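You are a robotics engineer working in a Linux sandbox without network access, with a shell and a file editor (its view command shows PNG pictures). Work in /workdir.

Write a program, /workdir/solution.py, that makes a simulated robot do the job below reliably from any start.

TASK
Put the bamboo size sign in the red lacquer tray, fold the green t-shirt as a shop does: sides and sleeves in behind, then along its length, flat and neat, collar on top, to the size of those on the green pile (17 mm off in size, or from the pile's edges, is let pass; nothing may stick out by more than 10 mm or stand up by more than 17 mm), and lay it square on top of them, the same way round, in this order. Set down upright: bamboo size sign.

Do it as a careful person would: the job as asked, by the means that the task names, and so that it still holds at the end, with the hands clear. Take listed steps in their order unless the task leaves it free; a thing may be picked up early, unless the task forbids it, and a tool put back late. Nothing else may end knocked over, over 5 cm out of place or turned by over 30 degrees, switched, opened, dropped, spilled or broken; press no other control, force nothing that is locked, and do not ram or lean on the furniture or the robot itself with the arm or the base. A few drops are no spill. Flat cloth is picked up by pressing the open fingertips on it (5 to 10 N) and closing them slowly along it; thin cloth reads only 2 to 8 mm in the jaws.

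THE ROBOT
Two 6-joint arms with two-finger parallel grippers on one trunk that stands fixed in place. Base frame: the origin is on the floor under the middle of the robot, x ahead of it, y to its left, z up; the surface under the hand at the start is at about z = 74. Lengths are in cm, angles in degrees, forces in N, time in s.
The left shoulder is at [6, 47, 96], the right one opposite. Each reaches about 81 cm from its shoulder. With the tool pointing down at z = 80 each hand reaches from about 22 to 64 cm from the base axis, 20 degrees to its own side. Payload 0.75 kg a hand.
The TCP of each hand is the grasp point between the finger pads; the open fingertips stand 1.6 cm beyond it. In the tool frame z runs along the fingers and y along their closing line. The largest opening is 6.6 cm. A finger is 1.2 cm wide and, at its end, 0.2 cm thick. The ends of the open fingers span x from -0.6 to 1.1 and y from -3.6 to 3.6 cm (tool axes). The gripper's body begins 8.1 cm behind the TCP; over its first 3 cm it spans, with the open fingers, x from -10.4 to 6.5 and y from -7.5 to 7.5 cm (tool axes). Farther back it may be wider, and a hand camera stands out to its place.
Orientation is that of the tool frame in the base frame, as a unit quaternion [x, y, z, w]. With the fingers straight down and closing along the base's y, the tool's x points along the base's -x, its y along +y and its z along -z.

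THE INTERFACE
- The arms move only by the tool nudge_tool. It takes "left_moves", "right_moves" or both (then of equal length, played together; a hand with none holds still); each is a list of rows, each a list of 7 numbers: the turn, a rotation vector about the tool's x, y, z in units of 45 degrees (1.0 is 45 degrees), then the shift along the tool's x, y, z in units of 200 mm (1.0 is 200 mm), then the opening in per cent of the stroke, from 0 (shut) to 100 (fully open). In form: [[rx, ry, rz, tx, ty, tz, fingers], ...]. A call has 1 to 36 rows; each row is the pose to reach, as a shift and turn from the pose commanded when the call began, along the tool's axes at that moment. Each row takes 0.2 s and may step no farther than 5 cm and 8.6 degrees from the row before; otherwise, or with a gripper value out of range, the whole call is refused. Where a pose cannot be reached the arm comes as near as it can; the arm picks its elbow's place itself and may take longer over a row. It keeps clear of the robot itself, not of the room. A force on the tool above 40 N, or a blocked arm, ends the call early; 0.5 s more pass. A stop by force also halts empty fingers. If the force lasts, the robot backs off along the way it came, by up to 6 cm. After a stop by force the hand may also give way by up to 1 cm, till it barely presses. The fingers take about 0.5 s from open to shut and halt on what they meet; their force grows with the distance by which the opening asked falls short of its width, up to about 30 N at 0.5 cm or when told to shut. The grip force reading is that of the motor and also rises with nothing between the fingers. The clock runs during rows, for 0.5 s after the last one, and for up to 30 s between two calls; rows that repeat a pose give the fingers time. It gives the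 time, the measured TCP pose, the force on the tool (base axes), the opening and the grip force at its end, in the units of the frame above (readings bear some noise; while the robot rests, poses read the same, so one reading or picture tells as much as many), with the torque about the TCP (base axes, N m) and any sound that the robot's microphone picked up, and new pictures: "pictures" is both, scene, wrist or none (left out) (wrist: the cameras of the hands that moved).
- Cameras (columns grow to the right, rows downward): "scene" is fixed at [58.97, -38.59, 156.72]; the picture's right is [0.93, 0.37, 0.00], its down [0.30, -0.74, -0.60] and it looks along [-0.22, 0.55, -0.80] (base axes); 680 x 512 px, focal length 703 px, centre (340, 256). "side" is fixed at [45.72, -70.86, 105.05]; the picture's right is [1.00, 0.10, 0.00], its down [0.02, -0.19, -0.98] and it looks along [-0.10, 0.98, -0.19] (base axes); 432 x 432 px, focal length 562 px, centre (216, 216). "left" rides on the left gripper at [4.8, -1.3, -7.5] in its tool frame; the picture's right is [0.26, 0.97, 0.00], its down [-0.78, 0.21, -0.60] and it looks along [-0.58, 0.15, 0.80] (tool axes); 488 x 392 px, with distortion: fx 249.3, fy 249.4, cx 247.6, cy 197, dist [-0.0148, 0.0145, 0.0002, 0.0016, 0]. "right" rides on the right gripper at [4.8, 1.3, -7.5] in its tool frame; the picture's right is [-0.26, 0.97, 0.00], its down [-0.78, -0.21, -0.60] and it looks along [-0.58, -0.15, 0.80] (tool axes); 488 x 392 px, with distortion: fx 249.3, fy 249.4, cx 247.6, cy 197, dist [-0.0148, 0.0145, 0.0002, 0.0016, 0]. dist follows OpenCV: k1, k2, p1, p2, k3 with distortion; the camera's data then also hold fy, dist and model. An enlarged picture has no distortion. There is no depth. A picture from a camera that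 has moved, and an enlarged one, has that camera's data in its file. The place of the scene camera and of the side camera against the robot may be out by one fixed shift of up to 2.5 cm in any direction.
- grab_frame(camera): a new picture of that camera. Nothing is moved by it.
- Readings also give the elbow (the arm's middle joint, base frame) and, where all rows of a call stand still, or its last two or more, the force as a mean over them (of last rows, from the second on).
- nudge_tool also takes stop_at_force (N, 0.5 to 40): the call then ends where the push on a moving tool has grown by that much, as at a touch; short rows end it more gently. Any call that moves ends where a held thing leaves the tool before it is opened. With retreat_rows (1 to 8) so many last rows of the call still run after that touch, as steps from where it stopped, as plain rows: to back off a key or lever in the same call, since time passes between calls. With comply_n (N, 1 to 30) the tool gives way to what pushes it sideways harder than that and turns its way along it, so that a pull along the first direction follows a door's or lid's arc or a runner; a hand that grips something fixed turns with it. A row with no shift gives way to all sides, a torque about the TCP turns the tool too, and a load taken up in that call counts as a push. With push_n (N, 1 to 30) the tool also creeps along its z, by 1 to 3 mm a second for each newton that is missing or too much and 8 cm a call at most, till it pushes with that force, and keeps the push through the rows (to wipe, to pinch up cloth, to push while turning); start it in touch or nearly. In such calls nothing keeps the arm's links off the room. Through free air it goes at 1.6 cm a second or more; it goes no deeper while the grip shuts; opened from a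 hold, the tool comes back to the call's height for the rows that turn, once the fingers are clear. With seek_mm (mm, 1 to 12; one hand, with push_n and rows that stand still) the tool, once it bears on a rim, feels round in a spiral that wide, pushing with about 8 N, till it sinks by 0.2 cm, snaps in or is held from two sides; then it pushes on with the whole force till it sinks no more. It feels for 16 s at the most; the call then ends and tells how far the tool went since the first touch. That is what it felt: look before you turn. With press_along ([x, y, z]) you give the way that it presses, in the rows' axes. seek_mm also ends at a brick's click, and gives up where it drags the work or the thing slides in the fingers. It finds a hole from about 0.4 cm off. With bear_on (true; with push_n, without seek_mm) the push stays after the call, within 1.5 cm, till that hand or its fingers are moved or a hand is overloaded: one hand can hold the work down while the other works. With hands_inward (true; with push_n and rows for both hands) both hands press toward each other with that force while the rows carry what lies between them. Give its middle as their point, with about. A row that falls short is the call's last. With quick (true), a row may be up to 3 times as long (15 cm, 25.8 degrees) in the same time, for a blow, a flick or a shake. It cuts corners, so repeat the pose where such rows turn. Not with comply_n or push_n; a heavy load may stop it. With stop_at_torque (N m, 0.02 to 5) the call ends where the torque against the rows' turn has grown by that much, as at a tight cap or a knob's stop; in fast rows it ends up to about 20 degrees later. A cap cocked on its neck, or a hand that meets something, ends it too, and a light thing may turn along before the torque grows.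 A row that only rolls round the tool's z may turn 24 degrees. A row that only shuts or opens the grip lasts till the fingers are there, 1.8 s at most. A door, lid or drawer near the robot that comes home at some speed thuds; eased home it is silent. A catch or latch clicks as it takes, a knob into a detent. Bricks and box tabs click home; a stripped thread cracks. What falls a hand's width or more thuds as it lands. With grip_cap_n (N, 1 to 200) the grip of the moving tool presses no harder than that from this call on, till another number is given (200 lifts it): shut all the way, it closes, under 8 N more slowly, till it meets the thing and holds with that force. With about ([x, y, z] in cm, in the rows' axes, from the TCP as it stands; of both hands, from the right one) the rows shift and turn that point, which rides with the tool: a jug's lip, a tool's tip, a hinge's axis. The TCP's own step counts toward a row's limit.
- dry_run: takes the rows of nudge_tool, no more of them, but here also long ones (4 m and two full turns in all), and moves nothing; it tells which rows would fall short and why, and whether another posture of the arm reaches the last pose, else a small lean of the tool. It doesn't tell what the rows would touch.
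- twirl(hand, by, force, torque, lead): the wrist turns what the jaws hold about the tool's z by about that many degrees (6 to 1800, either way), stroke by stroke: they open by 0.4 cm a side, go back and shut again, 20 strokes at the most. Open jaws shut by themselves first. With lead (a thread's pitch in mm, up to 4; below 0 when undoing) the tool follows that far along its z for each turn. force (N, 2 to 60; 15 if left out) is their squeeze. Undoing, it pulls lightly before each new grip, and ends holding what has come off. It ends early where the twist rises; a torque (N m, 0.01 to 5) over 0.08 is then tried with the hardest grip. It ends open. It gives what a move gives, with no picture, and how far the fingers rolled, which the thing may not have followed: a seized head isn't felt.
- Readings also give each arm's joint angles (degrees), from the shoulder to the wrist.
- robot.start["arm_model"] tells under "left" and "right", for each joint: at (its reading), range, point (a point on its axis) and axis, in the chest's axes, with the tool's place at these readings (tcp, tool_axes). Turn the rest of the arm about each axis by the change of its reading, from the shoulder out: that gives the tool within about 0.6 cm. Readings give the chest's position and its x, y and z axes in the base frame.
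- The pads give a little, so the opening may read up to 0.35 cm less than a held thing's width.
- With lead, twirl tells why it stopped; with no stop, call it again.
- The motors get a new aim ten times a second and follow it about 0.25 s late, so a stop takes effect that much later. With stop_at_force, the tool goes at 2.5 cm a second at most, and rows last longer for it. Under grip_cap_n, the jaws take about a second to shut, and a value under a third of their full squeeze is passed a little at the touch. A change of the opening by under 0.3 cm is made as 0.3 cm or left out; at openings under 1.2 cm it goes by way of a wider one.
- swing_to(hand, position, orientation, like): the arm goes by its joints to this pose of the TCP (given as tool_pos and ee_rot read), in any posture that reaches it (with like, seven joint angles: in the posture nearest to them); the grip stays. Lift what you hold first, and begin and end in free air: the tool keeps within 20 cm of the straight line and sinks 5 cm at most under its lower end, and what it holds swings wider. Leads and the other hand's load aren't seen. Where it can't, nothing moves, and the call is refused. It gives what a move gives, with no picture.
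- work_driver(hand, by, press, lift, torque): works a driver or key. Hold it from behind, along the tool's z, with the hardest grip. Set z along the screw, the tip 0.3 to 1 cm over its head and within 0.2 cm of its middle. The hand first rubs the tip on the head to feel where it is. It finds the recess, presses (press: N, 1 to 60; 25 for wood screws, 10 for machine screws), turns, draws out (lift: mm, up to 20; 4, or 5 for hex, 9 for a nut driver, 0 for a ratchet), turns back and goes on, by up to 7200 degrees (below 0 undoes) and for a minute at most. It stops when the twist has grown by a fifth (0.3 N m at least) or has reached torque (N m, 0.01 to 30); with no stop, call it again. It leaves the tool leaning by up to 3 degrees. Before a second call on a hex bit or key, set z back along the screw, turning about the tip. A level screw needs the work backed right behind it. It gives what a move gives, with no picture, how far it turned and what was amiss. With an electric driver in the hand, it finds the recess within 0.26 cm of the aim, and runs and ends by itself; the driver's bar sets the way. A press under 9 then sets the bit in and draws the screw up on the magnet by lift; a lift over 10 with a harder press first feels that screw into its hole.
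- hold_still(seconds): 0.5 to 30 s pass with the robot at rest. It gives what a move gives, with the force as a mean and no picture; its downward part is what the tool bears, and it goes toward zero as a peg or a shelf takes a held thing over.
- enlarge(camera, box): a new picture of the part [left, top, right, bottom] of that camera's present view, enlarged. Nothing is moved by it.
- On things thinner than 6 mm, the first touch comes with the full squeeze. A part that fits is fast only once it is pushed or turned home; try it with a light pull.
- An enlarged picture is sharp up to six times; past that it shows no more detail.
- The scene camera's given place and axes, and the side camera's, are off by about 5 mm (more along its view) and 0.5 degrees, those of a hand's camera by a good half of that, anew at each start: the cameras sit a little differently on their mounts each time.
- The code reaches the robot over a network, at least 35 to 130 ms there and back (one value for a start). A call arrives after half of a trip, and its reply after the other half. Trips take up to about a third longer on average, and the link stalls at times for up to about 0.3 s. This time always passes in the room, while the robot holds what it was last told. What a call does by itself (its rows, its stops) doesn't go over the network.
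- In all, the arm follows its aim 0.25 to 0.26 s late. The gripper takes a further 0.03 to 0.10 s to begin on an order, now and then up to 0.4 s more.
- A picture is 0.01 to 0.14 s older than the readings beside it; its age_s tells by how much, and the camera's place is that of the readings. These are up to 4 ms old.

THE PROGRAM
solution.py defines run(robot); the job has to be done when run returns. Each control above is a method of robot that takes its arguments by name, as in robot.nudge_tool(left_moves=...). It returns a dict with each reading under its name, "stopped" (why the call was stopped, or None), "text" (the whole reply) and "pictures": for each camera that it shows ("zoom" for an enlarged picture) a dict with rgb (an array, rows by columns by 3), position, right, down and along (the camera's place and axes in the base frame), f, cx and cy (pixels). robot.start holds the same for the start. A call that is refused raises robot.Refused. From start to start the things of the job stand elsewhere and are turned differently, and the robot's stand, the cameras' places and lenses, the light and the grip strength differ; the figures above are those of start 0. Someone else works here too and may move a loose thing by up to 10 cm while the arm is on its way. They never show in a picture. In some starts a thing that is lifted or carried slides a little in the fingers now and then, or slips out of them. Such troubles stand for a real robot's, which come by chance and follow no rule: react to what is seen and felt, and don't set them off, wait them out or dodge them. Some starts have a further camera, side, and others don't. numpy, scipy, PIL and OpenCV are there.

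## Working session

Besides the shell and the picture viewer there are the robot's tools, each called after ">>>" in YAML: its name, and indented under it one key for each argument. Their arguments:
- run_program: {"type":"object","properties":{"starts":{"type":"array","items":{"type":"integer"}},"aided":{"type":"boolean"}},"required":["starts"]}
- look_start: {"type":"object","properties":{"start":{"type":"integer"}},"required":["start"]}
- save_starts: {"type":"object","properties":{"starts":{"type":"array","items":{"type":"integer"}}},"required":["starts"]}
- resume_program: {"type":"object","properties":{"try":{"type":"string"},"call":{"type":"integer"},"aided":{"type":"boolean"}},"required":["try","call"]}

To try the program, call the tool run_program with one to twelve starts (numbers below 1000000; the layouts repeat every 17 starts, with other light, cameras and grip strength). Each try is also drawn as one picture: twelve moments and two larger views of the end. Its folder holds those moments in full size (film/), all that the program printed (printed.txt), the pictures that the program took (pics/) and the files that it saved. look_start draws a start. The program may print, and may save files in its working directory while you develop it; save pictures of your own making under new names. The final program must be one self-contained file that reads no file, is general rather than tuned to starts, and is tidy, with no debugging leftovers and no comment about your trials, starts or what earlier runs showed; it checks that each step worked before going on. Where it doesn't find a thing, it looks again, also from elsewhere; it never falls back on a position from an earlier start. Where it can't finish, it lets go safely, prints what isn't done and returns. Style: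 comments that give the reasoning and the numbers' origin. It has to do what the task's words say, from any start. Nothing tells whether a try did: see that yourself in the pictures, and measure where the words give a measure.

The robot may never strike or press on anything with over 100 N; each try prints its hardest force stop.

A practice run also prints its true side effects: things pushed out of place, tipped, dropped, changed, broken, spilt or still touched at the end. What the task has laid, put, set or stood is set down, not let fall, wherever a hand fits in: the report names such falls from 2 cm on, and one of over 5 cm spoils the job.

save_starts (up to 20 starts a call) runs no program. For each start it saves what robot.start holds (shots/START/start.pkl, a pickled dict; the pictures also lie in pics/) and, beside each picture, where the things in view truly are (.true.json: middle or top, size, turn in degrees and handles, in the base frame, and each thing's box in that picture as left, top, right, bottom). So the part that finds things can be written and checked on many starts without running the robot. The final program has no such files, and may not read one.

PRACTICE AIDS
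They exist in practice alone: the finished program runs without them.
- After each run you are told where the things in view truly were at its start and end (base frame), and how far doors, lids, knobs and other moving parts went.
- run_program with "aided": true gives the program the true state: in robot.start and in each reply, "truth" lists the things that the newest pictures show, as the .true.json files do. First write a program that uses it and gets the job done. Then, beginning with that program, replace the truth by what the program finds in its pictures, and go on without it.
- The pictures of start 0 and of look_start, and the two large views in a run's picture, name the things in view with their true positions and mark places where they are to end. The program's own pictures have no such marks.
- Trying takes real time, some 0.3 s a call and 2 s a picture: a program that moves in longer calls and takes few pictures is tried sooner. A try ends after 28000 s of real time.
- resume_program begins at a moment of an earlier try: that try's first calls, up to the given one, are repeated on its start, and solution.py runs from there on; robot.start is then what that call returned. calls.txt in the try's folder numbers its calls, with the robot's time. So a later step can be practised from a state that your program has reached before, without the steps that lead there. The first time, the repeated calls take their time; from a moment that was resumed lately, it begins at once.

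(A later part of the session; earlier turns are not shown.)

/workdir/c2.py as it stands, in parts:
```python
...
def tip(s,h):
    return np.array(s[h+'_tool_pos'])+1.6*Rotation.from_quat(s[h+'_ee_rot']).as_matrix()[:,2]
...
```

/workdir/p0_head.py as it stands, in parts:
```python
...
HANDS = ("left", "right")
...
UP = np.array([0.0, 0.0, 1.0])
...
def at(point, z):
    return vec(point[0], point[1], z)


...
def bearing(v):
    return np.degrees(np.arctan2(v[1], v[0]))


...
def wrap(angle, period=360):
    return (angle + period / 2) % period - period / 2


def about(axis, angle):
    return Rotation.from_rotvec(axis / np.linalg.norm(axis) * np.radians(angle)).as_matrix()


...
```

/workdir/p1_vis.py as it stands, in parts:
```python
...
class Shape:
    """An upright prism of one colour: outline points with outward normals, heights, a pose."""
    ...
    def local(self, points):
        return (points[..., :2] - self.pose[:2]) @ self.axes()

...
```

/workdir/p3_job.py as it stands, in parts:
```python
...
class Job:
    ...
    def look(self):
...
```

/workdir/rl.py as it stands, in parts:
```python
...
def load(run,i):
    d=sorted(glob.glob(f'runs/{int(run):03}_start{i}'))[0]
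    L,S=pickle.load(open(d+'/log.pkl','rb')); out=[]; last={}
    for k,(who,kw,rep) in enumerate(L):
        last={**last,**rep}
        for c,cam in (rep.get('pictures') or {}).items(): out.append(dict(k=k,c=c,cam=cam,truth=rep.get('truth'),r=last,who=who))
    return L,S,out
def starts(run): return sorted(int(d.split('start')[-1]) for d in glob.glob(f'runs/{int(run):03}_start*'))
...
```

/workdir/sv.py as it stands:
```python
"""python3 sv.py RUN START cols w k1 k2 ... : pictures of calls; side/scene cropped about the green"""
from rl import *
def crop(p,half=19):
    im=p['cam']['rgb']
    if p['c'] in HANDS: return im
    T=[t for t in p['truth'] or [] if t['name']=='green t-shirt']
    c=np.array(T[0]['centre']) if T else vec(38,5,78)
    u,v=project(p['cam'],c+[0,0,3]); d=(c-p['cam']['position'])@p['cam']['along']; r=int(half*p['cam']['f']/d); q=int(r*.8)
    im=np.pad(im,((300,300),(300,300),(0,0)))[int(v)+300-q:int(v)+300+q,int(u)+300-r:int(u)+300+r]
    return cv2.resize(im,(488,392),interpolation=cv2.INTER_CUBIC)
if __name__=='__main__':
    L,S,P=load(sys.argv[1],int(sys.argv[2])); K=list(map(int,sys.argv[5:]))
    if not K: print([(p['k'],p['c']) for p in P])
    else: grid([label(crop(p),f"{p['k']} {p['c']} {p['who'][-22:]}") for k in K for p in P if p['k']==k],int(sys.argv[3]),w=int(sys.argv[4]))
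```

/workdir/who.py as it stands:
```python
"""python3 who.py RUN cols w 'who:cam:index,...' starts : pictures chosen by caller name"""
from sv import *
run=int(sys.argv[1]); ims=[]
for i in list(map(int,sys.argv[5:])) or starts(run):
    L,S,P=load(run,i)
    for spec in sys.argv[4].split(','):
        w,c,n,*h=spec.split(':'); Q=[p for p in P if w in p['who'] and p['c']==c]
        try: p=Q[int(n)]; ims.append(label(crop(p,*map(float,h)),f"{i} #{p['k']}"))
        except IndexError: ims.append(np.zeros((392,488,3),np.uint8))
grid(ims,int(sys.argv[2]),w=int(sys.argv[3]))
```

```bash
cd /workdir && cat > t40.py <<'E'
from rl import *
run=int(sys.argv[1])
for i in starts(run):
    L,S,P=load(run,i); K={s[0]:s for s in S}
    if 'check_pile' not in K: continue
    def T(k,n='green t-shirt'): return [t for p in P if p['k']<=k for t in p['truth'] or [] if t['name']==n and (n[0]=='g' or t['centre'][2]>76)][-1]
    p=T(K['lay_on_pile'][1],'folded green t-shirt'); y=p['yaw']+90; A=about(UP,y); f=lambda q:(np.array(q)-at(p['centre'],78.2))@A
    o=f"{i}"; g=lambda v:' '.join('%4.1f'%x for x in v)
    for q in [q for q in P if q['who'].endswith(('lay_on_pile.snap','lay_on_pile.look.view')) and q['c']=='scene']:
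        t=T(q['k']); o+=f" | n {g(f(t['neck']))} c {f(t['centre'])[1]:4.1f}"
    p2=T(K['check_pile'][1],'folded green t-shirt'); print(o,'pile',g(f(p2['centre'])[:2]),p2['yaw']-p['yaw'])
E
python3 t40.py 19; sed -n '/== lay_on_pile/,/== check_pile/p' runs/019_start416/log.txt | grep -v "^  #" | tail -16 | cut -c1-200;  python3 who.py 19 6 270 'lay_on_pile.snap:scene:1:16,lay_on_pile.snap:scene:2:16,lay_on_pile.snap:scene:3:16,lay_on_pile.snap:side:1:14,lay_on_pile.snap:side:2:14,lay_on_pile.snap:side:3:14' 410 416 418 409 423
```

```text
408 | n 15.7  1.3 -3.8 c  0.8 | n 12.5 -0.6 -2.1 c  0.5 | n 10.3  0.0  0.1 c  0.7 | n 10.2 -0.2  0.1 c  0.8 | n 10.2 -0.2  0.1 c  0.9 pile  0.0  0.0 0.0
409 | n 15.1 -0.0 -3.8 c  0.2 | n 12.9 -0.2 -2.8 c -0.0 | n 11.4  1.5  0.1 c  0.4 | n 11.0  1.0  0.1 c  0.5 | n 11.0  1.0  0.1 c  0.5 pile  0.0  0.0 0.0
410 | n 19.0 -4.6 -2.0 c -1.0 | n 13.6 -2.8 -1.0 c -0.3 | n 10.0 -2.6  0.4 c -0.1 | n 10.0 -2.9  0.3 c -0.2 | n 10.0 -2.9  0.3 c -0.2 pile  0.0  0.0 0.0
411 | n 15.3  0.7 -4.0 c  0.9 | n 12.1 -0.6 -2.4 c  0.4 | n 10.2 -0.3  0.1 c  0.4 | n 10.0 -0.9  0.1 c  0.2 | n 10.0 -0.9  0.1 c  0.3 pile  0.0  0.0 0.0
412 | n 16.5  1.3 -1.8 c  0.6 | n 13.0  1.6  0.2 c  0.5 | n  9.1  2.0  1.5 c  0.7 | n  8.7  1.8  1.5 c  0.5 | n  8.8  1.8  1.6 c  0.5 pile  0.0  0.0 0.0
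413 | n 15.7  0.5 -3.6 c -0.3 | n 13.1  0.1 -1.5 c -0.4 | n 10.2  1.3  0.2 c  0.0 | n  9.8  0.8  0.2 c -0.1 | n  9.8  0.8  0.2 c -0.1 pile  0.0  0.0 0.0
416 | n 17.1 -2.1 -2.0 c -0.8 | n 13.2 -2.0 -1.9 c -0.7 | n 10.8 -2.1  0.1 c -0.8 | n  9.5 -3.6  0.1 c -1.2 | n  9.5 -3.6  0.1 c -1.2 pile -0.1  0.0 0.0
418 | n 18.2 -2.9 -1.6 c -0.7 | n 13.3 -2.9 -1.1 c -0.8 | n  9.9 -2.0  0.2 c -0.4 | n  9.7 -2.6  0.1 c -0.7 | n  9.7 -2.6  0.1 c -0.7 pile  0.0  0.0 0.0
420 | n 15.4 -0.4 -3.0 c  0.9 | n 12.4 -1.5 -1.8 c  0.5 | n  9.8 -1.0  0.1 c  0.6 | n  9.4 -1.8  0.1 c  0.4 | n  9.4 -1.8  0.1 c  0.5 pile  0.0  0.0 0.0
422 | n 16.6 -0.4 -2.6 c  0.2 | n 12.4 -0.4 -1.3 c -0.2 | n  9.2 -0.4  0.1 c  0.1 | n  8.8 -0.9  0.1 c -0.1 | n  8.8 -0.9  0.1 c -0.0 pile  0.0  0.0 0.0
423 | n 17.3 -0.5 -2.6 c  0.1 | n 13.2 -0.4 -0.7 c -0.2 | n  9.0  0.0  0.5 c  0.1 | n  8.8 -0.4  0.5 c  0.0 | n  8.8 -0.4  0.5 c  0.0 pile  0.0  0.0 0.0
424 | n 15.7  0.1 -3.9 c  0.3 | n 12.8  0.7 -2.9 c  0.3 | n 10.8  0.8  0.1 c  0.3 | n 10.4  0.6  0.1 c  0.3 | n 10.5  0.6  0.1 c  0.3 pile  0.0  0.0 0.0
[130] clamp_far_end.clamp.shut t=159.5 | l [43.7, 4.8, 74.1] F=[5, -1, 9] w=0.8 g=25 | r [44.2, -7.4, 74.4] F=[-4, -4, 9] w=0.95 g=25
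[133] lay_on_pile.carry.reach t=163.5 | l [45.4, 5.7, 100.0] F=[-10, 8, -4] w=0.71 g=23 | r [46.0, -7.8, 100.1] F=[-8, -5, -3] w=0.8 g=23
[134] lay_on_pile.carry.reach t=167.4 | l [44.8, 30.3, 96.3] F=[5, -5, 1] w=0.71 g=23 | r [44.7, 17.6, 95.3] F=[-8, -10, -1] w=0.76 g=22
[135] lay_on_pile.carry.reach t=168.4 | l [44.8, 30.3, 94.0] F=[0, -3, 2] w=0.71 g=23 | r [44.8, 17.7, 93.9] F=[2, 2, 2] w=0.76 g=22
[138] lay_on_pile.carry.reach t=172.0 | l [29.3, 30.7, 85.0] F=[5, -4, -2] w=0.71 g=23 | r [29.0, 17.1, 85.1] F=[-3, -7, 1] w=0.76 g=21
[139] lay_on_pile.carry.reach t=173.2 | l [28.0, 30.3, 82.3] F=[1, -2, 3] w=0.71 g=22 | r [27.7, 17.0, 82.4] F=[-1, -2, 2] w=0.76 g=21
[142] lay_on_pile.carry.reach t=175.2 | l [23.2, 30.4, 80.3] F=[-4, -1, 1] w=0.73 g=23 | r [23.2, 16.7, 79.9] F=[-4, -12, 2] w=0.76 g=22
[147] attempt.lay_on_pile.let_go t=182.2 | l [23.3, 30.4, 80.3] F=[-2, 0, 1] w=3.02 g=0 | r [23.2, 16.8, 79.8] F=[3, 8, -1] w=3.05 g=0
[149] lay_on_pile.let_go.shift t=183.8 | l [20.3, 30.5, 80.6] F=[4, -1, -3] w=3.02 g=0 | r [20.5, 16.2, 79.0] F=[5, 14, -2] w=3.0 g=0
[150] lay_on_pile.let_go.shift t=185.0 | l [20.4, 30.5, 87.2] F=[0, 0, -4] w=3.02 g=0 | r [20.4, 16.1, 85.3] F=[0, 1, -3] w=2.98 g=0
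[153] attempt.lay_on_pile.reach t=186.2 | l [22.6, 30.5, 84.5] F=[1, -2, 3] w=3.02 g=0 | r [22.4, 16.4, 82.7] F=[-5, -14, 0] w=2.98 g=0
[154] attempt.lay_on_pile.shift t=188.4 | l [22.8, 30.4, 80.7] F=[2, 0, 3] w=2.04 g=0 | r [22.9, 17.3, 78.7] F=[-5, -14, 6] w=1.97 g=0
[155] attempt.lay_on_pile.shift t=190.0 | l [22.6, 30.6, 86.9] F=[0, -1, -4] w=2.04 g=0 | r [22.9, 17.3, 83.4] F=[5, 16, -1] w=1.99 g=0
[158] lay_on_pile.look.shift t=191.4 | l [22.9, 41.1, 98.7] F=[0, -2, -4] w=2.04 g=0 | r [23.1, 6.9, 96.3] F=[3, 8, 0] w=1.99 g=0
[159] lay_on_pile.look.travel t=194.0 | l [30.9, 39.5, 116.0] F=[-5, 1, -6] w=6.59 g=0 | r [40.0, -37.5, 114.3] F=[-1, 0, -3] w=6.59 g=0
== check_pile (after call 163) cpu=3.6
```

View /workdir/v/a.jpg

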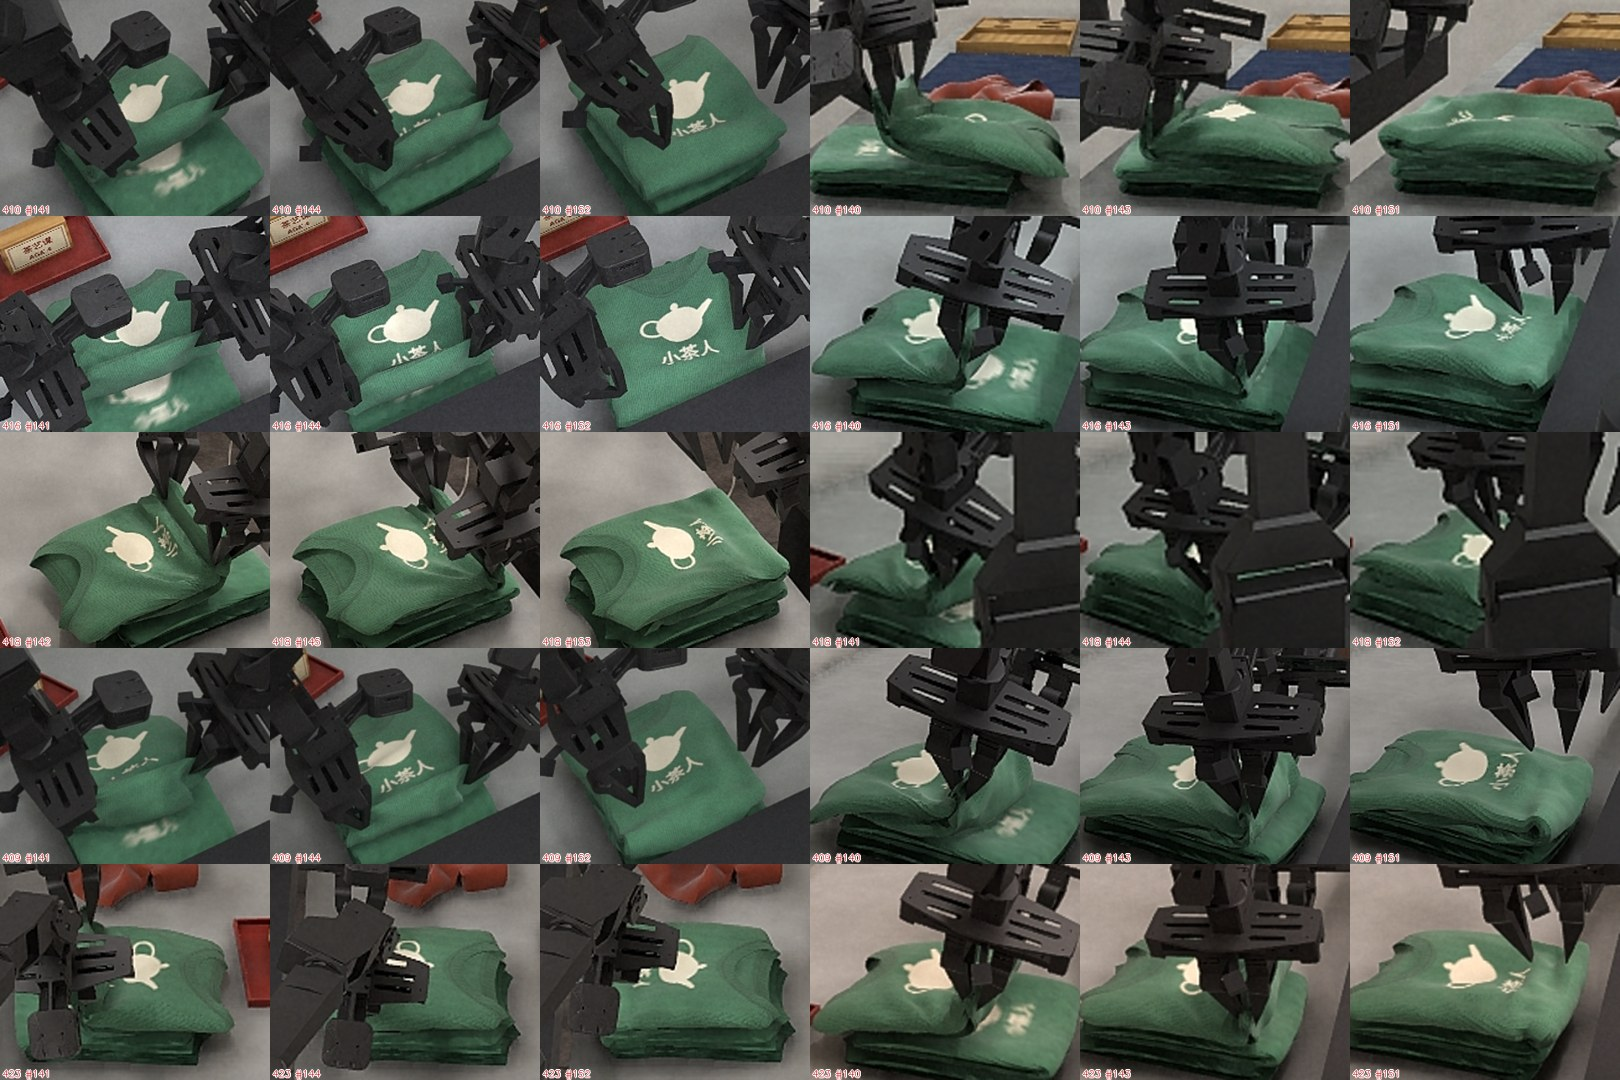

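```bash
cd /workdir && python3 t40.py 17 | cut -c1-150; python3 t40.py 18 | cut -c1-150; cat > t41.py <<'E'
from rl import *
import re
run=int(sys.argv[1]); R=[]
for i in starts(run):
    L,S,P=load(run,i); K={s[0]:s for s in S}
    if 'check_pile' not in K: continue
    k=K['lay_on_pile'][1]; pl=Shape('green',np.zeros((1,2)),0,[0],K['lay_on_pile'][2]['poses'][3]); row=[]
    for l in L[k:K['check_pile'][1]]:
        if 'left_moves' in l[1] and 'look' not in l[0]:
            r=l[2]; Z=Rotation.from_quat(r['right_ee_rot']).as_matrix()
            row.append([*pl.local(tip(r,'left')),tip(r,'left')[2]-78.2,*pl.local(tip(r,'right')),tip(r,'right')[2]-78.2,np.degrees(np.arctan2(Z[1,2],-Z[2,2])),np.degrees(np.arcsin(Z[0,2])),wrap(bearing(Z[:,1]),180),np.degrees(np.arcsin(Z[2,1]))])
    R.append(row[-14:]); print(i,np.round([r[5] for r in row[-7:]],1),np.round([r[2] for r in row[-7:]],1))
np.set_printoptions(suppress=True,linewidth=200); print(np.hstack([np.mean(R,0),np.std(R,0)]).round(1))
E
python3 t41.py 19
```

```text
200 | n 15.3  1.5 -2.4 c  1.4 | n 13.0  2.0 -2.5 c  1.7 | n  9.8  1.2  0.1 c  1.1 | n  7.2 -0.2  0.3 c  0.6 | n  7.1 -0.2  0.3 c  0.7 pile  0.0  0.1 0
201 | n 14.5  1.3 -2.1 c  0.7 | n 12.9  2.7 -2.1 c  1.3 | n  9.8  1.9  0.1 c  0.6 | n  7.8  0.1  0.9 c  0.0 | n  7.8  0.1  0.9 c  0.1 pile  0.0  0.0 0
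202 | n 14.5  0.7 -3.5 c  0.5 | n 13.9  2.8 -2.3 c  1.3 | n 11.0  1.3  0.7 c  0.1 | n  9.1  0.0  1.1 c -0.2 | n  9.1  0.1  1.1 c -0.2 pile  0.0  0.0 0
203 | n 15.6  0.8 -1.2 c -0.4 | n 13.6  2.3 -1.4 c  0.3 | n  8.5  1.5  0.3 c -0.1 | n  7.2  1.2  0.9 c -0.2 | n  7.2  1.3  0.9 c -0.2 pile  0.0  0.0 0
204 | n 16.0  1.3 -2.6 c  0.7 | n 14.0  2.1 -3.0 c  1.2 | n 10.7  1.6  0.1 c  0.6 | n  9.0  0.7  0.5 c  0.4 | n  9.0  0.7  0.5 c  0.4 pile  0.0  0.0 0
205 | n 15.7  0.7 -3.4 c  0.5 | n 14.1  2.4 -3.5 c  1.4 | n 12.0  1.9 -0.7 c  0.7 | n 10.2  1.0  0.1 c  0.4 | n 10.2  1.0  0.1 c  0.5 pile  0.0  0.0 0
206 | n 17.6  0.3 -2.3 c  0.3 | n 14.0  2.9 -3.6 c  1.4 | n 11.4  1.5  0.0 c  0.7 | n 10.1  1.0  0.6 c  0.3 | n 10.1  1.0  0.6 c  0.3 pile  0.0  0.0 0
208 | n 16.6 -0.6 -3.3 c -0.0 | n 13.7  2.0 -3.4 c  0.8 | n 12.1  0.6 -0.5 c -0.1 | n  9.5 -1.6  0.4 c -0.8 | n  9.4 -1.7  0.4 c -0.8 pile  0.0  0.0 0
214 | n 15.5  2.0 -0.5 c  1.0 | n 13.6  1.5 -1.3 c  1.1 | n 10.1  2.1  0.5 c  0.9 | n  9.1  2.0  1.3 c  0.8 | n  9.1  2.0  1.3 c  0.8 pile  0.0  0.0 0
216 | n 16.0  1.9 -2.3 c  1.3 | n 12.8  3.7 -2.0 c  2.1 | n  8.5  3.2  0.1 c  1.6 | n  7.4  3.0  0.4 c  1.5 | n  7.4  3.0  0.4 c  1.5 pile  0.1  0.0 0
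306 | n 14.1  0.1 -1.9 c  1.5 | n 13.5 -0.4 -0.7 c  1.0 | n  9.7 -0.3  1.2 c  1.0 | n  9.6 -0.6  1.0 c  0.8 | n  9.6 -0.6  1.0 c  0.9 pile  0.0  0.0 0
309 | n 14.4  0.2 -1.7 c  0.3 | n 14.0 -0.2 -0.1 c -0.0 | n  9.2  1.0  1.8 c -0.0 | n  8.8  0.2  1.7 c -0.2 | n  8.8  0.2  1.7 c -0.3 pile  0.0  0.0 0
311 | n 12.6  2.5 -1.9 c  0.7 | n 12.7  2.3 -1.0 c  0.6 | n  9.6  2.7  1.0 c  0.7 | n  9.5  2.4  0.9 c  0.7 | n  9.5  2.4  0.9 c  0.7 pile  0.0  0.0 0
312 | n 13.3  1.7 -3.3 c  0.9 | n 14.1  2.1 -2.6 c  1.0 | n  9.9  2.5  0.3 c  1.0 | n  9.2  1.5  0.2 c  0.7 | n  9.2  1.5  0.2 c  0.8 pile  0.0  0.0 0
313 | n 13.5  0.7 -0.3 c  0.2 | n 12.1  0.8  0.8 c  0.2 | n  9.4  1.8  1.5 c  0.4 | n  9.1  1.7  1.7 c  0.4 | n  9.1  1.7  1.7 c  0.4 pile  0.0  0.0 0
314 | n 14.1 -0.9 -3.0 c  0.5 | n 13.5 -2.0 -2.2 c  0.2 | n 11.1 -1.1  0.1 c  0.6 | n 10.9 -1.6  0.1 c  0.3 | n 11.0 -1.6  0.1 c  0.3 pile  0.0  0.0 0
315 | n 13.5  1.3 -1.7 c  1.4 | n 13.8  1.2 -0.8 c  1.4 | n  9.5  1.1  1.2 c  1.4 | n  9.2  0.7  1.1 c  1.3 | n  9.2  0.8  1.0 c  1.4 pile  0.0  0.0 0
316 | n 12.5 -0.0 -0.9 c  0.5 | n 12.2  0.2  0.0 c  0.5 | n  9.7  1.5  1.4 c  0.6 | n  9.7  1.6  1.0 c  0.5 | n  9.7  1.6  1.0 c  0.5 pile  0.0  0.0 0
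317 | n 13.7 -0.0 -0.5 c  0.4 | n 12.1 -0.5  1.0 c  0.2 | n  9.4  0.5  1.7 c  0.5 | n  9.3  0.2  1.4 c  0.4 | n  9.3  0.2  1.4 c  0.4 pile  0.0  0.0 0
318 | n 12.8  2.5 -1.8 c  1.6 | n 12.8  2.7 -1.2 c  1.5 | n  9.5  2.0  0.8 c  1.5 | n  9.0  1.2  0.7 c  1.3 | n  9.1  1.2  0.7 c  1.4 pile  0.0  0.0 0
319 | n 12.9  1.1 -2.2 c  2.0 | n 12.4  0.6 -1.2 c  1.8 | n  9.9  0.7  0.4 c  1.6 | n  9.6  0.6  0.4 c  1.7 | n  9.6  0.6  0.4 c  1.7 pile  0.0  0.0 0
322 | n 14.0 -0.1 -0.5 c -0.3 | n 12.8 -0.4  0.0 c -0.3 | n  8.9  0.3  1.8 c -0.3 | n  8.7 -0.0  1.8 c -0.4 | n  8.7 -0.0  1.8 c -0.3 pile  0.0  0.0 0
408 [2.6 2.2 1.3 7.7 5.6 0.7 5.5] [2.1 2.1 2.4 9.1 6.4 2.4 8.6]
409 [1.3 1.4 1.  7.5 5.2 0.7 5.3] [2.1 2.1 2.6 9.1 6.1 2.2 8.3]
410 [1.9 1.9 1.1 7.5 5.2 0.6 5.5] [2.  2.  2.4 9.  5.5 1.7 7.8]
411 [2.4 2.3 1.6 7.6 5.4 1.3 5.8] [2.  2.  2.4 8.9 5.2 1.5 7.7]
412 [2.1 2.  1.2 7.  5.5 1.  5.6] [2.  2.  2.2 8.9 5.7 1.6 7.9]
413 [2.6 2.5 1.6 8.  5.6 0.5 5.3] [2.  2.  2.3 8.9 5.4 1.7 8. ]
416 [1.7 1.6 0.8 7.1 4.5 0.5 5.2] [2.1 2.1 2.4 9.  6.3 2.5 8.7]
418 [2.4 1.9 1.1 7.  6.  1.2 6.2] [1.9 1.9 2.1 8.6 6.5 2.6 8.8]
420 [2.1 1.6 1.2 6.9 4.9 1.3 6. ] [2.3 2.2 2.6 9.2 6.2 1.9 7.8]
422 [2.4 2.1 1.3 7.3 5.  1.  5.5] [2.  2.  2.5 9.1 5.5 1.7 7.8]
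423 [2.7 2.4 1.5 7.4 5.  1.2 5.7] [2.1 2.  2.5 9.1 5.8 2.2 8.4]
424 [1.9 1.8 0.8 7.1 4.8 0.2 4.8] [2.2 2.  2.4 9.  6.1 1.8 7.8]
[[ 10.  -18.2  -3.5   9.8 -29.2  -3.7  27.9 -23.8   0.2 -26.5   3.5   1.4   0.4   3.6   1.4   0.4   1.1   1.    3.3   1.6]
 [ 10.1 -18.2  -1.4   9.9 -29.3  -1.7  27.6 -21.9   0.2 -24.3   3.2   1.4   7.    3.3   1.4   7.    1.9   6.    3.3   7.1]
 [ 12.4 -16.   21.5  12.2 -28.1  21.8  26.4   0.7  -0.3   2.    2.6   6.1   0.3   2.8   6.3   0.4  13.8   5.7   3.6   9.7]
 [ 14.4   5.3  17.7  13.9  -6.5  17.4  62.2  17.2  -8.3  22.3   0.4   0.5   0.4   0.4   0.7   0.4   7.7   2.4   3.4   6. ]
 [ 14.4   5.7  15.7  13.9  -6.1  15.3  62.5  17.3  -8.5  22.4   0.4   0.3   0.3   0.3   0.6   0.7   7.9   2.2   3.2   6.3]
 [ -1.2   6.4   6.9  -1.8  -6.3   7.3  30.6   9.3  -1.2  10.1   0.4   0.4   0.3   0.4   0.7   0.3   3.4   2.    4.    1.8]
 [ -2.5   6.1   4.2  -3.   -6.4   4.1  26.6  12.3  -0.9  13.3   0.4   0.4   0.1   0.3   0.7   0.3   3.4   2.2   4.3   1.4]
 [ -7.3   6.2   2.1  -7.4  -6.3   2.2  28.8  -5.    0.3  -5.5   0.4   0.3   0.1   0.3   0.7   0.4   3.7   1.8   4.    1.7]
 [ -7.4   6.2   2.   -7.4  -6.4   2.   28.6  -5.3   0.3  -5.8   0.4   0.3   0.1   0.4   0.8   0.3   3.5   1.9   3.9   1.6]
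 [-10.2   6.4   2.4 -10.1  -6.8   1.2  27.6  -5.5   0.   -6.1   0.3   0.4   0.1   0.5   0.9   0.3   3.7   1.9   3.8   1.7]
 [-10.2   6.5   9.  -10.2  -6.8   7.3  27.2  -5.9   0.6  -6.3   0.3   0.3   0.1   0.4   0.9   0.3   3.3   1.9   3.8   1.5]
 [ -7.8   6.    5.9  -8.7  -6.9   5.2  25.4  -3.8   0.2  -4.1   0.4   0.7   0.4   0.5   0.8   0.4   3.5   2.    3.8   1.3]
 [ -7.6   5.7   2.   -8.3  -6.    0.8  25.7  -3.4  -0.2  -4.    0.5   0.7   0.4   0.5   0.9   0.4   3.5   1.9   3.7   1.2]
 [ -7.8   5.8   8.1  -8.2  -6.    5.5  28.6  -2.9   0.2  -3.2   0.5   0.7   0.4   0.5   0.9   0.4   4.    2.1   3.8   1.5]]
```

```bash
cd /workdir && cat kin.py; cat mock.py; python3 - <<'E'
from rl import *
L,S,P=load(19,410)
for h in HANDS: print([j['range'] for j in L[0][2]['arm_model'][h]['joints']] if 'joints' in L[0][2]['arm_model'][h] else L[0][2]['arm_model'][h].keys())
for l in L:
    if 'lay_on_pile.carry' in l[0] or 'fold_in_half.carry' in l[0]: print(l[0][:12],l[2]['left_joint angles'],l[2]['right_joint angles'])
E
```

```text
from lib0 import *
UPPER,FORE,HAND=30.59,30.0,19.97
def joints(h,p,R):
    w=p-HAND*R[:,2]-SH[h]; r=np.hypot(w[0],w[1]); d=min(np.linalg.norm(w),UPPER+FORE-1e-3)
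    up=np.arctan2(w[2],r)+np.arccos((UPPER**2+d*d-FORE**2)/(2*UPPER*d))
    el=np.pi-np.arccos((UPPER**2+FORE**2-d*d)/(2*UPPER*FORE))
    yaw=np.arctan2(w[1],w[0])
    F=Rot.from_euler('ZY',[yaw,np.pi/2-up+el]).as_matrix()
    return np.degrees([yaw,up,el,*Rot.from_matrix(F.T@R).as_euler('ZYZ')])
"""stand-in with drawn pictures: catches exceptions, refused rows, joint limits and near collisions before a slow real run"""
import os,sys,numpy as np,cv2,kin,itertools
from c2 import *
def box(x,y,z,n=(3,3,2)): return np.array(list(itertools.product(*[np.linspace(*r,k) for r,k in zip((x,y,z),n)])))
BODY=np.vstack([box((-2.5,2.5),(-7.5,7.5),(-11.1,-8.1),(3,7,2)),box((3.5,6.5),(-2.3,2.3),(-9.5,-7)),box((-10.4,-3),(-2.5,2.5),(-14,-8.1),(4,3,3)),box((-3.5,3.5),(-3,3),(-21,-11),(3,3,4))])
class Mock:
    class Refused(Exception): pass
    def __init__(s,i):
        s.start=start(i); s.t=0; s.o={h:100 for h in HANDS}; s.T=true_shapes(truth(i)); s.stage=''; s.worst={}
        s.P={h:(np.array(s.start[h+'_tool_pos'],float),Rotation.from_quat(s.start[h+'_ee_rot']).as_matrix()) for h in HANDS}; s.P0=dict(s.P)
        s.J={h:kin.joints(h,*s.P[h]) for h in HANDS}; s.wall=round((s.T[1].pose[0]-33.3)/5)*5+72.5
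        s.fing={h:cv2.morphologyEx((s.start['pictures'][h]['rgb'].max(2)<70).astype(np.uint8),cv2.MORPH_OPEN,np.ones((7,7)))>0 for h in HANDS}
        for h in HANDS: s.fing[h][:100]=0
    def rep(s):
        r=dict(s.start); r.update(time=round(s.t,1),stopped=None,text='',pictures={})
        for h,(p,R) in s.P.items():
            p=p.copy(); p[2]+=max(0,74.1-(p+1.6*R[:,2])[2]); r[h+'_gripper_force']=25.
            r[h+'_tool_pos']=list(p); r[h+'_ee_rot']=list(Rotation.from_matrix(R).as_quat()); r[h+'_width']=max(2.9 if 'sign' in s.stage else 1.0 if 'pile' in s.stage else .4,s.o[h]*.066)
        return r
    def low(s,k,v):
        k=(s.stage,k); s.worst[k]=min(s.worst.get(k,1e9),v)
        if os.environ.get('K')==' '.join(k) and v<2.5: print(k[1],round(v,1),*[((p+1.6*R[:,2]).round(1).tolist(),R[:,2].round(2).tolist()) for p,R in s.P.values()])
    def check(s,hands):
        B={h:s.P[h][0]+BODY@s.P[h][1].T+UP*max(0,74-(s.P[h][0]+1.6*s.P[h][1][:,2])[2]) for h in HANDS}
        s.low('hands',cKDTree(B['left']).query(B['right'])[0].min()-1)
        for h in hands:
            p,R=s.P[h]; j=kin.joints(h,p,R); alt=j+[0,0,0,180,-2*j[4],180]
            C=[s.J[h]+wrap(x-s.J[h]) for x in (j,alt)]; j=min(C,key=lambda x:abs(x-s.J[h]).sum())
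            os.environ.get('J')==s.stage+h[0] and print(j.round(),(p+1.6*R[:,2]).round(1),R[:,2].round(2)); s.low(h[0]+' jump',(45-abs(j-s.J[h]).max())/5); s.J[h]=j
            s.low(h[0]+' j4',(175-abs(j[3]))/4); s.low(h[0]+' j6',(175-abs(j[5]))/4); s.low(h[0]+' j5',min(126-j[4],j[4]+105)/2); s.low(h[0]+' sing',abs(j[4])/5)
            s.low(h[0]+' reach',G['spare_reach'](h,p+1.6*R[:,2],R)+1.2)
            b=B[h]; s.low(h[0]+' table',b[:,2].min()-74); s.low(h[0]+' wall',s.wall-b[:,0].max()); s.low(h[0]+' platform',np.maximum(b[:,0]-17.5,b[:,2]-83.3).min())
            for n,t,d,z in (('pile',s.T[1],(12,10.5),78.2),('sign',s.T[4],(4.5,1.5),s.T[4].levels[-1])):
                s.low(h[0]+' '+n,np.maximum((abs(t.local(b))-d).max(1),b[:,2]-z).min())
    def nudge_tool(s,left_moves=None,right_moves=None,quick=False,**kw):
        k=3 if quick else 1; M={h:m for h,m in (('left',left_moves),('right',right_moves)) if m is not None}; P0=dict(s.P)
        n,=set(map(len,M.values())); assert 1<=n<=36
        for i in range(n):
            for h in M:
                m=np.array(M[h][i]); p0,R0=P0[h]; p=p0+R0@m[3:6]*20; R=R0@Rotation.from_rotvec(m[:3]*np.pi/4).as_matrix()
                assert np.linalg.norm(p-s.P[h][0])<=5*k and np.degrees(Rotation.from_matrix(R.T@s.P[h][1]).magnitude())<=8.6*k,'row too long'
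                s.P[h]=(p,R); s.o[h]=m[6]
            s.check(M)
        if 'push_n' in kw and 'sign' not in s.stage:
            for h in M:
                p,R=s.P[h]; s.P[h]=(p+R[:,2]*((81 if s.stage in('lay_on_pile','check_pile') and p[1]>12 else 74.1)-.11*kw['push_n']-(p+1.6*R[:,2])[2])/R[2,2],R)
        s.t+=.2*n+.6; return s.rep()
    def grab_frame(s,camera):
        pic=dict(s.start['pictures'][camera])
        if camera in HANDS:
            M=s.P[camera][1]@s.P0[camera][1].T; pic['position']=s.P[camera][0]+M@(pic['position']-s.P0[camera][0])
            for k in('right','down','along'): pic[k]=M@pic[k]
        im=np.full_like(pic['rgb'],160); A=np.column_stack([pic[k] for k in('right','down','along')])
        for t in (s.T[3],s.T[2],s.T[1],s.T[0],s.T[4]):
            for z in np.linspace(t.levels[0],t.levels[-1],12):
                d=(np.column_stack([t.points@t.axes().T+t.pose[:2],np.full(len(t.points),z)])-pic['position'])@A; d=d[d[:,2]>1]
                if len(d)>2: cv2.fillPoly(im,[np.int32((d[:,:2]/d[:,2:]*pic['f']+[pic['cx']-.5,pic['cy']-.5])*8)],{'green':(75,130,90),'red':(130,50,45),'wood':(190,150,90)}[t.colour],shift=3)
        if camera in HANDS: im[s.fing[camera]]=35
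        pic['rgb']=im; r=s.rep(); r['pictures']={camera:pic}; return r
    def hold_still(s,seconds): s.t+=seconds; return s.rep()
    def swing_to(s,hand,position,orientation,like=None): s.P[hand]=(np.array(position),Rotation.from_quat(orientation).as_matrix()); s.t+=1; return s.rep()
    def advance(s,job):
        T=s.T; pile=T[1]
        def cut(lo,hi,pose): T[0]=Shape.polygon('green',[p for k,p in enumerate([(a,np.clip(b,lo,hi)) for a,b in flat_shirt().points[::3]]) ] and dedupe([(a,np.clip(b,lo,hi)) for a,b in flat_shirt().points[::3]]),[74.4]); T[0].pose=vec(*pose)
        if s.moved<3: return
        if s.stage=='move_sign': T[4]=sign_shape(74.5); T[4].pose=T[3].pose
        if s.stage=='turn_shirt': T[0].pose=vec(job.middle,-30.5,88)
        if s.stage=='fold_first_side': cut(-9.4,30,(55.8,-29,93))
        if s.stage=='fold_second_side': cut(-9.4,9.4,(55.8,-29,93))
        if s.stage=='turn_strip': cut(-9.4,9.4,(54.4,-0.5,179))
        if s.stage=='fold_in_half': T[0]=folded_shirt(76.6); T[0].pose=at(job.shirt.point(11),job.shirt.yaw)+[.5,.5,2]
        if s.stage in('fetch_pile','return_pile'): T[1].pose[:]=job.pile[0].pose; T[2].pose[:]=job.pile[1].pose
        if s.stage=='lay_on_pile': T[0]=folded_shirt(80.8); T[0].pose=pile.pose
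def dedupe(P): return [p for p,q in zip(P,[(1e9,1e9)]+P) if np.hypot(p[0]-q[0],p[1]-q[1])>.01]
if __name__=='__main__':
  for i in map(int,sys.argv[2:]):
    G={}; exec(compile(open('solution.py').read(),'solution.py','exec'),G); G['startno']=lambda:i; G['STOP_AT']=None; m=Mock(i%17); m.moved=0
    if sys.argv[1]=='q': G['_log']=lambda *a: sys.exit(a[0][-700:]) if 'Traceback' in str(a[0]) else None
    st,lk,nt=G['stage'],G['Job'].look,m.nudge_tool
    def stage(job,name): m.stage=name; m.moved=0; st(job,name)
    def look(job,*a,**k): m.advance(job); return lk(job,*a,**k)
    def nudge(**k): m.moved+=1; return nt(**k)
    G['stage']=stage; G['Job'].look=look; m.nudge_tool=nudge
    G['run'](m); print(i,'sim time',round(m.t),{' '.join(k):round(float(v),1) for k,v in m.worst.items() if v<1.8})
dict_keys(['at', 'range', 'point', 'axis', 'slides', 'tcp', 'tool_axes'])
dict_keys(['at', 'range', 'point', 'axis', 'slides', 'tcp', 'tool_axes'])
fold_in_half [33.6, 53.6, 0.0, 49.9, 24.9, 54.2, 111.0] [31.4, 50.6, 0.0, 55.9, 29.0, 52.8, 104.0]
fold_in_half [33.1, 53.1, 0.0, 36.8, 22.0, 60.6, 113.1] [30.7, 51.3, 0.0, 39.8, 24.2, 62.4, 108.9]
fold_in_half [42.6, 28.8, 0.0, 85.3, 27.3, 43.8, 116.1] [39.8, 25.8, 0.0, 90.8, 31.6, 43.0, 108.2]
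fold_in_half [50.4, 25.5, 0.0, 107.2, 42.0, 25.0, 102.8] [50.3, 23.4, 0.0, 111.8, 47.3, 21.8, 99.1]
fold_in_half [51.5, 31.4, 0.0, 109.4, 57.2, 20.6, 88.3] [51.5, 29.9, 0.0, 113.1, 64.2, 18.2, 83.0]
lay_on_pile. [41.8, 41.0, 0.0, 37.7, 13.1, 89.0, -50.3] [38.7, 28.8, 0.0, 59.6, 17.6, 78.1, 129.1]
lay_on_pile. [15.5, 18.4, 0.0, 83.5, 16.8, 73.4, -73.3] [50.7, 55.9, 0.0, 43.2, 57.5, 23.4, 85.4]
lay_on_pile. [14.7, 18.0, 0.0, 89.1, 17.4, 68.9, -76.0] [51.0, 59.6, 0.0, 43.3, 81.7, 20.2, 60.1]
lay_on_pile. [26.2, -2.2, 0.0, 133.8, 18.7, 35.4, -73.5] [64.2, 54.8, 0.0, 44.4, 8.8, 49.0, 142.6]
lay_on_pile. [31.2, -0.7, 0.0, 142.1, 19.9, 19.7, -72.8] [67.1, 56.9, 0.0, 44.8, 1.4, 49.5, 148.5]
lay_on_pile. [28.1, 5.8, 0.0, 139.4, 32.2, 35.8, -82.1] [65.1, 58.8, 0.0, 45.8, 22.9, 54.1, 140.1]
```

```bash
cd /workdir && cat > t42.py <<'E'
from rl import *
run=int(sys.argv[1])
for i in starts(run):
    L,S,P=load(run,i); K={s[0]:s for s in S}
    if 'check_pile' not in K: continue
    def T(k,n='green t-shirt'): return [t for p in P if p['k']<=k for t in p['truth'] or [] if t['name']==n and (n[0]=='g' or t['centre'][2]>76)][-1]
    p=T(K['lay_on_pile'][1],'folded green t-shirt'); y=p['yaw']+90; A=about(UP,y); f=lambda q:(np.array(q)-at(p['centre'],78.2))@A
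    o=f"{i}"; g=lambda v:' '.join('%4.1f'%x for x in v)
    Q=[q for q in P if q['who'].endswith(('lay_on_pile.snap','lay_on_pile.look.view')) and q['c']=='scene']
    for q in Q[0],Q[-1]:
        t=T(q['k']); o+=f" | n {g(f(t['neck']))} hem {g(f(t['own_corners'][0]))} / {g(f(t['own_corners'][1]))}"
    print(o,'hands z',g([tip(Q[0]['r'],h)[2]-78.2 for h in HANDS]))
print(t)
E
python3 t42.py 19
```

```text
408 | n 15.7  1.3 -3.8 hem 12.7  5.0 -1.6 / 13.2 -0.7 -0.7 | n 10.2 -0.2  0.1 hem  8.7  5.1  0.6 /  6.6 -2.8  0.5 hands z 15.9 14.6
409 | n 15.1 -0.0 -3.8 hem 12.5  4.2 -0.9 / 12.4 -2.0  0.0 | n 11.0  1.0  0.1 hem  7.8  6.4  0.5 /  7.0 -2.4  0.4 hands z 16.0 15.7
410 | n 19.0 -4.6 -2.0 hem 13.8  3.0 -3.1 / 16.6 -3.8 -0.7 | n 10.0 -2.9  0.3 hem 10.0  5.1  0.6 /  8.3 -3.8  1.2 hands z 15.0 15.5
411 | n 15.3  0.7 -4.0 hem 12.0  7.6 -2.5 / 14.2 -3.4  1.7 | n 10.0 -0.9  0.1 hem  8.7  8.6  0.4 /  3.9 -5.0  2.2 hands z 15.8 14.8
412 | n 16.5  1.3 -1.8 hem 12.6  3.1 -2.8 / 14.5 -2.8 -1.4 | n  8.8  1.8  1.6 hem 10.0  3.8  1.0 /  9.1 -3.1  1.4 hands z 15.9 15.8
413 | n 15.7  0.5 -3.6 hem 13.4  2.9 -2.1 / 12.7 -3.1 -0.6 | n  9.8  0.8  0.2 hem  8.6  3.6  1.0 /  6.5 -2.5  0.9 hands z 15.5 14.4
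416 | n 17.1 -2.1 -2.0 hem 12.9  0.6 -0.6 / 15.3 -3.8 -0.2 | n  9.5 -3.6  0.1 hem  8.2  0.7  0.5 /  7.4 -6.1  0.4 hands z 15.8 15.7
418 | n 18.2 -2.9 -1.6 hem 12.3  2.6 -1.9 / 14.9 -2.6  0.0 | n  9.7 -2.6  0.1 hem  9.1  3.9  0.2 /  7.9 -3.7  0.4 hands z 16.2 16.5
420 | n 15.4 -0.4 -3.0 hem 12.9  4.2 -1.9 / 10.0 -0.5  0.1 | n  9.4 -1.8  0.1 hem  8.4  5.4  0.2 /  7.2 -1.3  0.5 hands z 15.5 14.6
422 | n 16.6 -0.4 -2.6 hem 11.8  2.0 -0.7 / 14.6 -1.8  0.0 | n  8.8 -0.9  0.1 hem  7.7  2.1  1.0 /  6.7 -3.7  1.6 hands z 16.0 16.0
423 | n 17.3 -0.5 -2.6 hem 12.2  1.4 -2.3 / 14.8 -2.2 -0.2 | n  8.8 -0.4  0.5 hem  8.3  1.3  0.6 /  6.7 -4.4  1.3 hands z 15.5 15.7
424 | n 15.7  0.1 -3.9 hem 13.4  5.7 -3.5 / 12.8 -2.3 -0.1 | n 10.5  0.6  0.1 hem  9.6  6.9  0.4 /  6.4 -3.0  1.1 hands z 15.7 14.6
{'name': 'green t-shirt', 'centre': [36.6, 23.7, 79.6], 'corners': [[28.8, 33.4, 79.2], [25.6, 15.9, 79.8], [46.3, 13.4, 78.9], [49.0, 32.2, 78.7]], 'top_z': 81.5, 'own_corners': [[48.4, 28.7, 78.6], [43.8, 19.3, 79.3], [38.7, 27.9, 79.9], [42.3, 19.0, 80.5]], 'lies_open': 0.3, 'neck': [48.4, 22.3, 78.3]}
```

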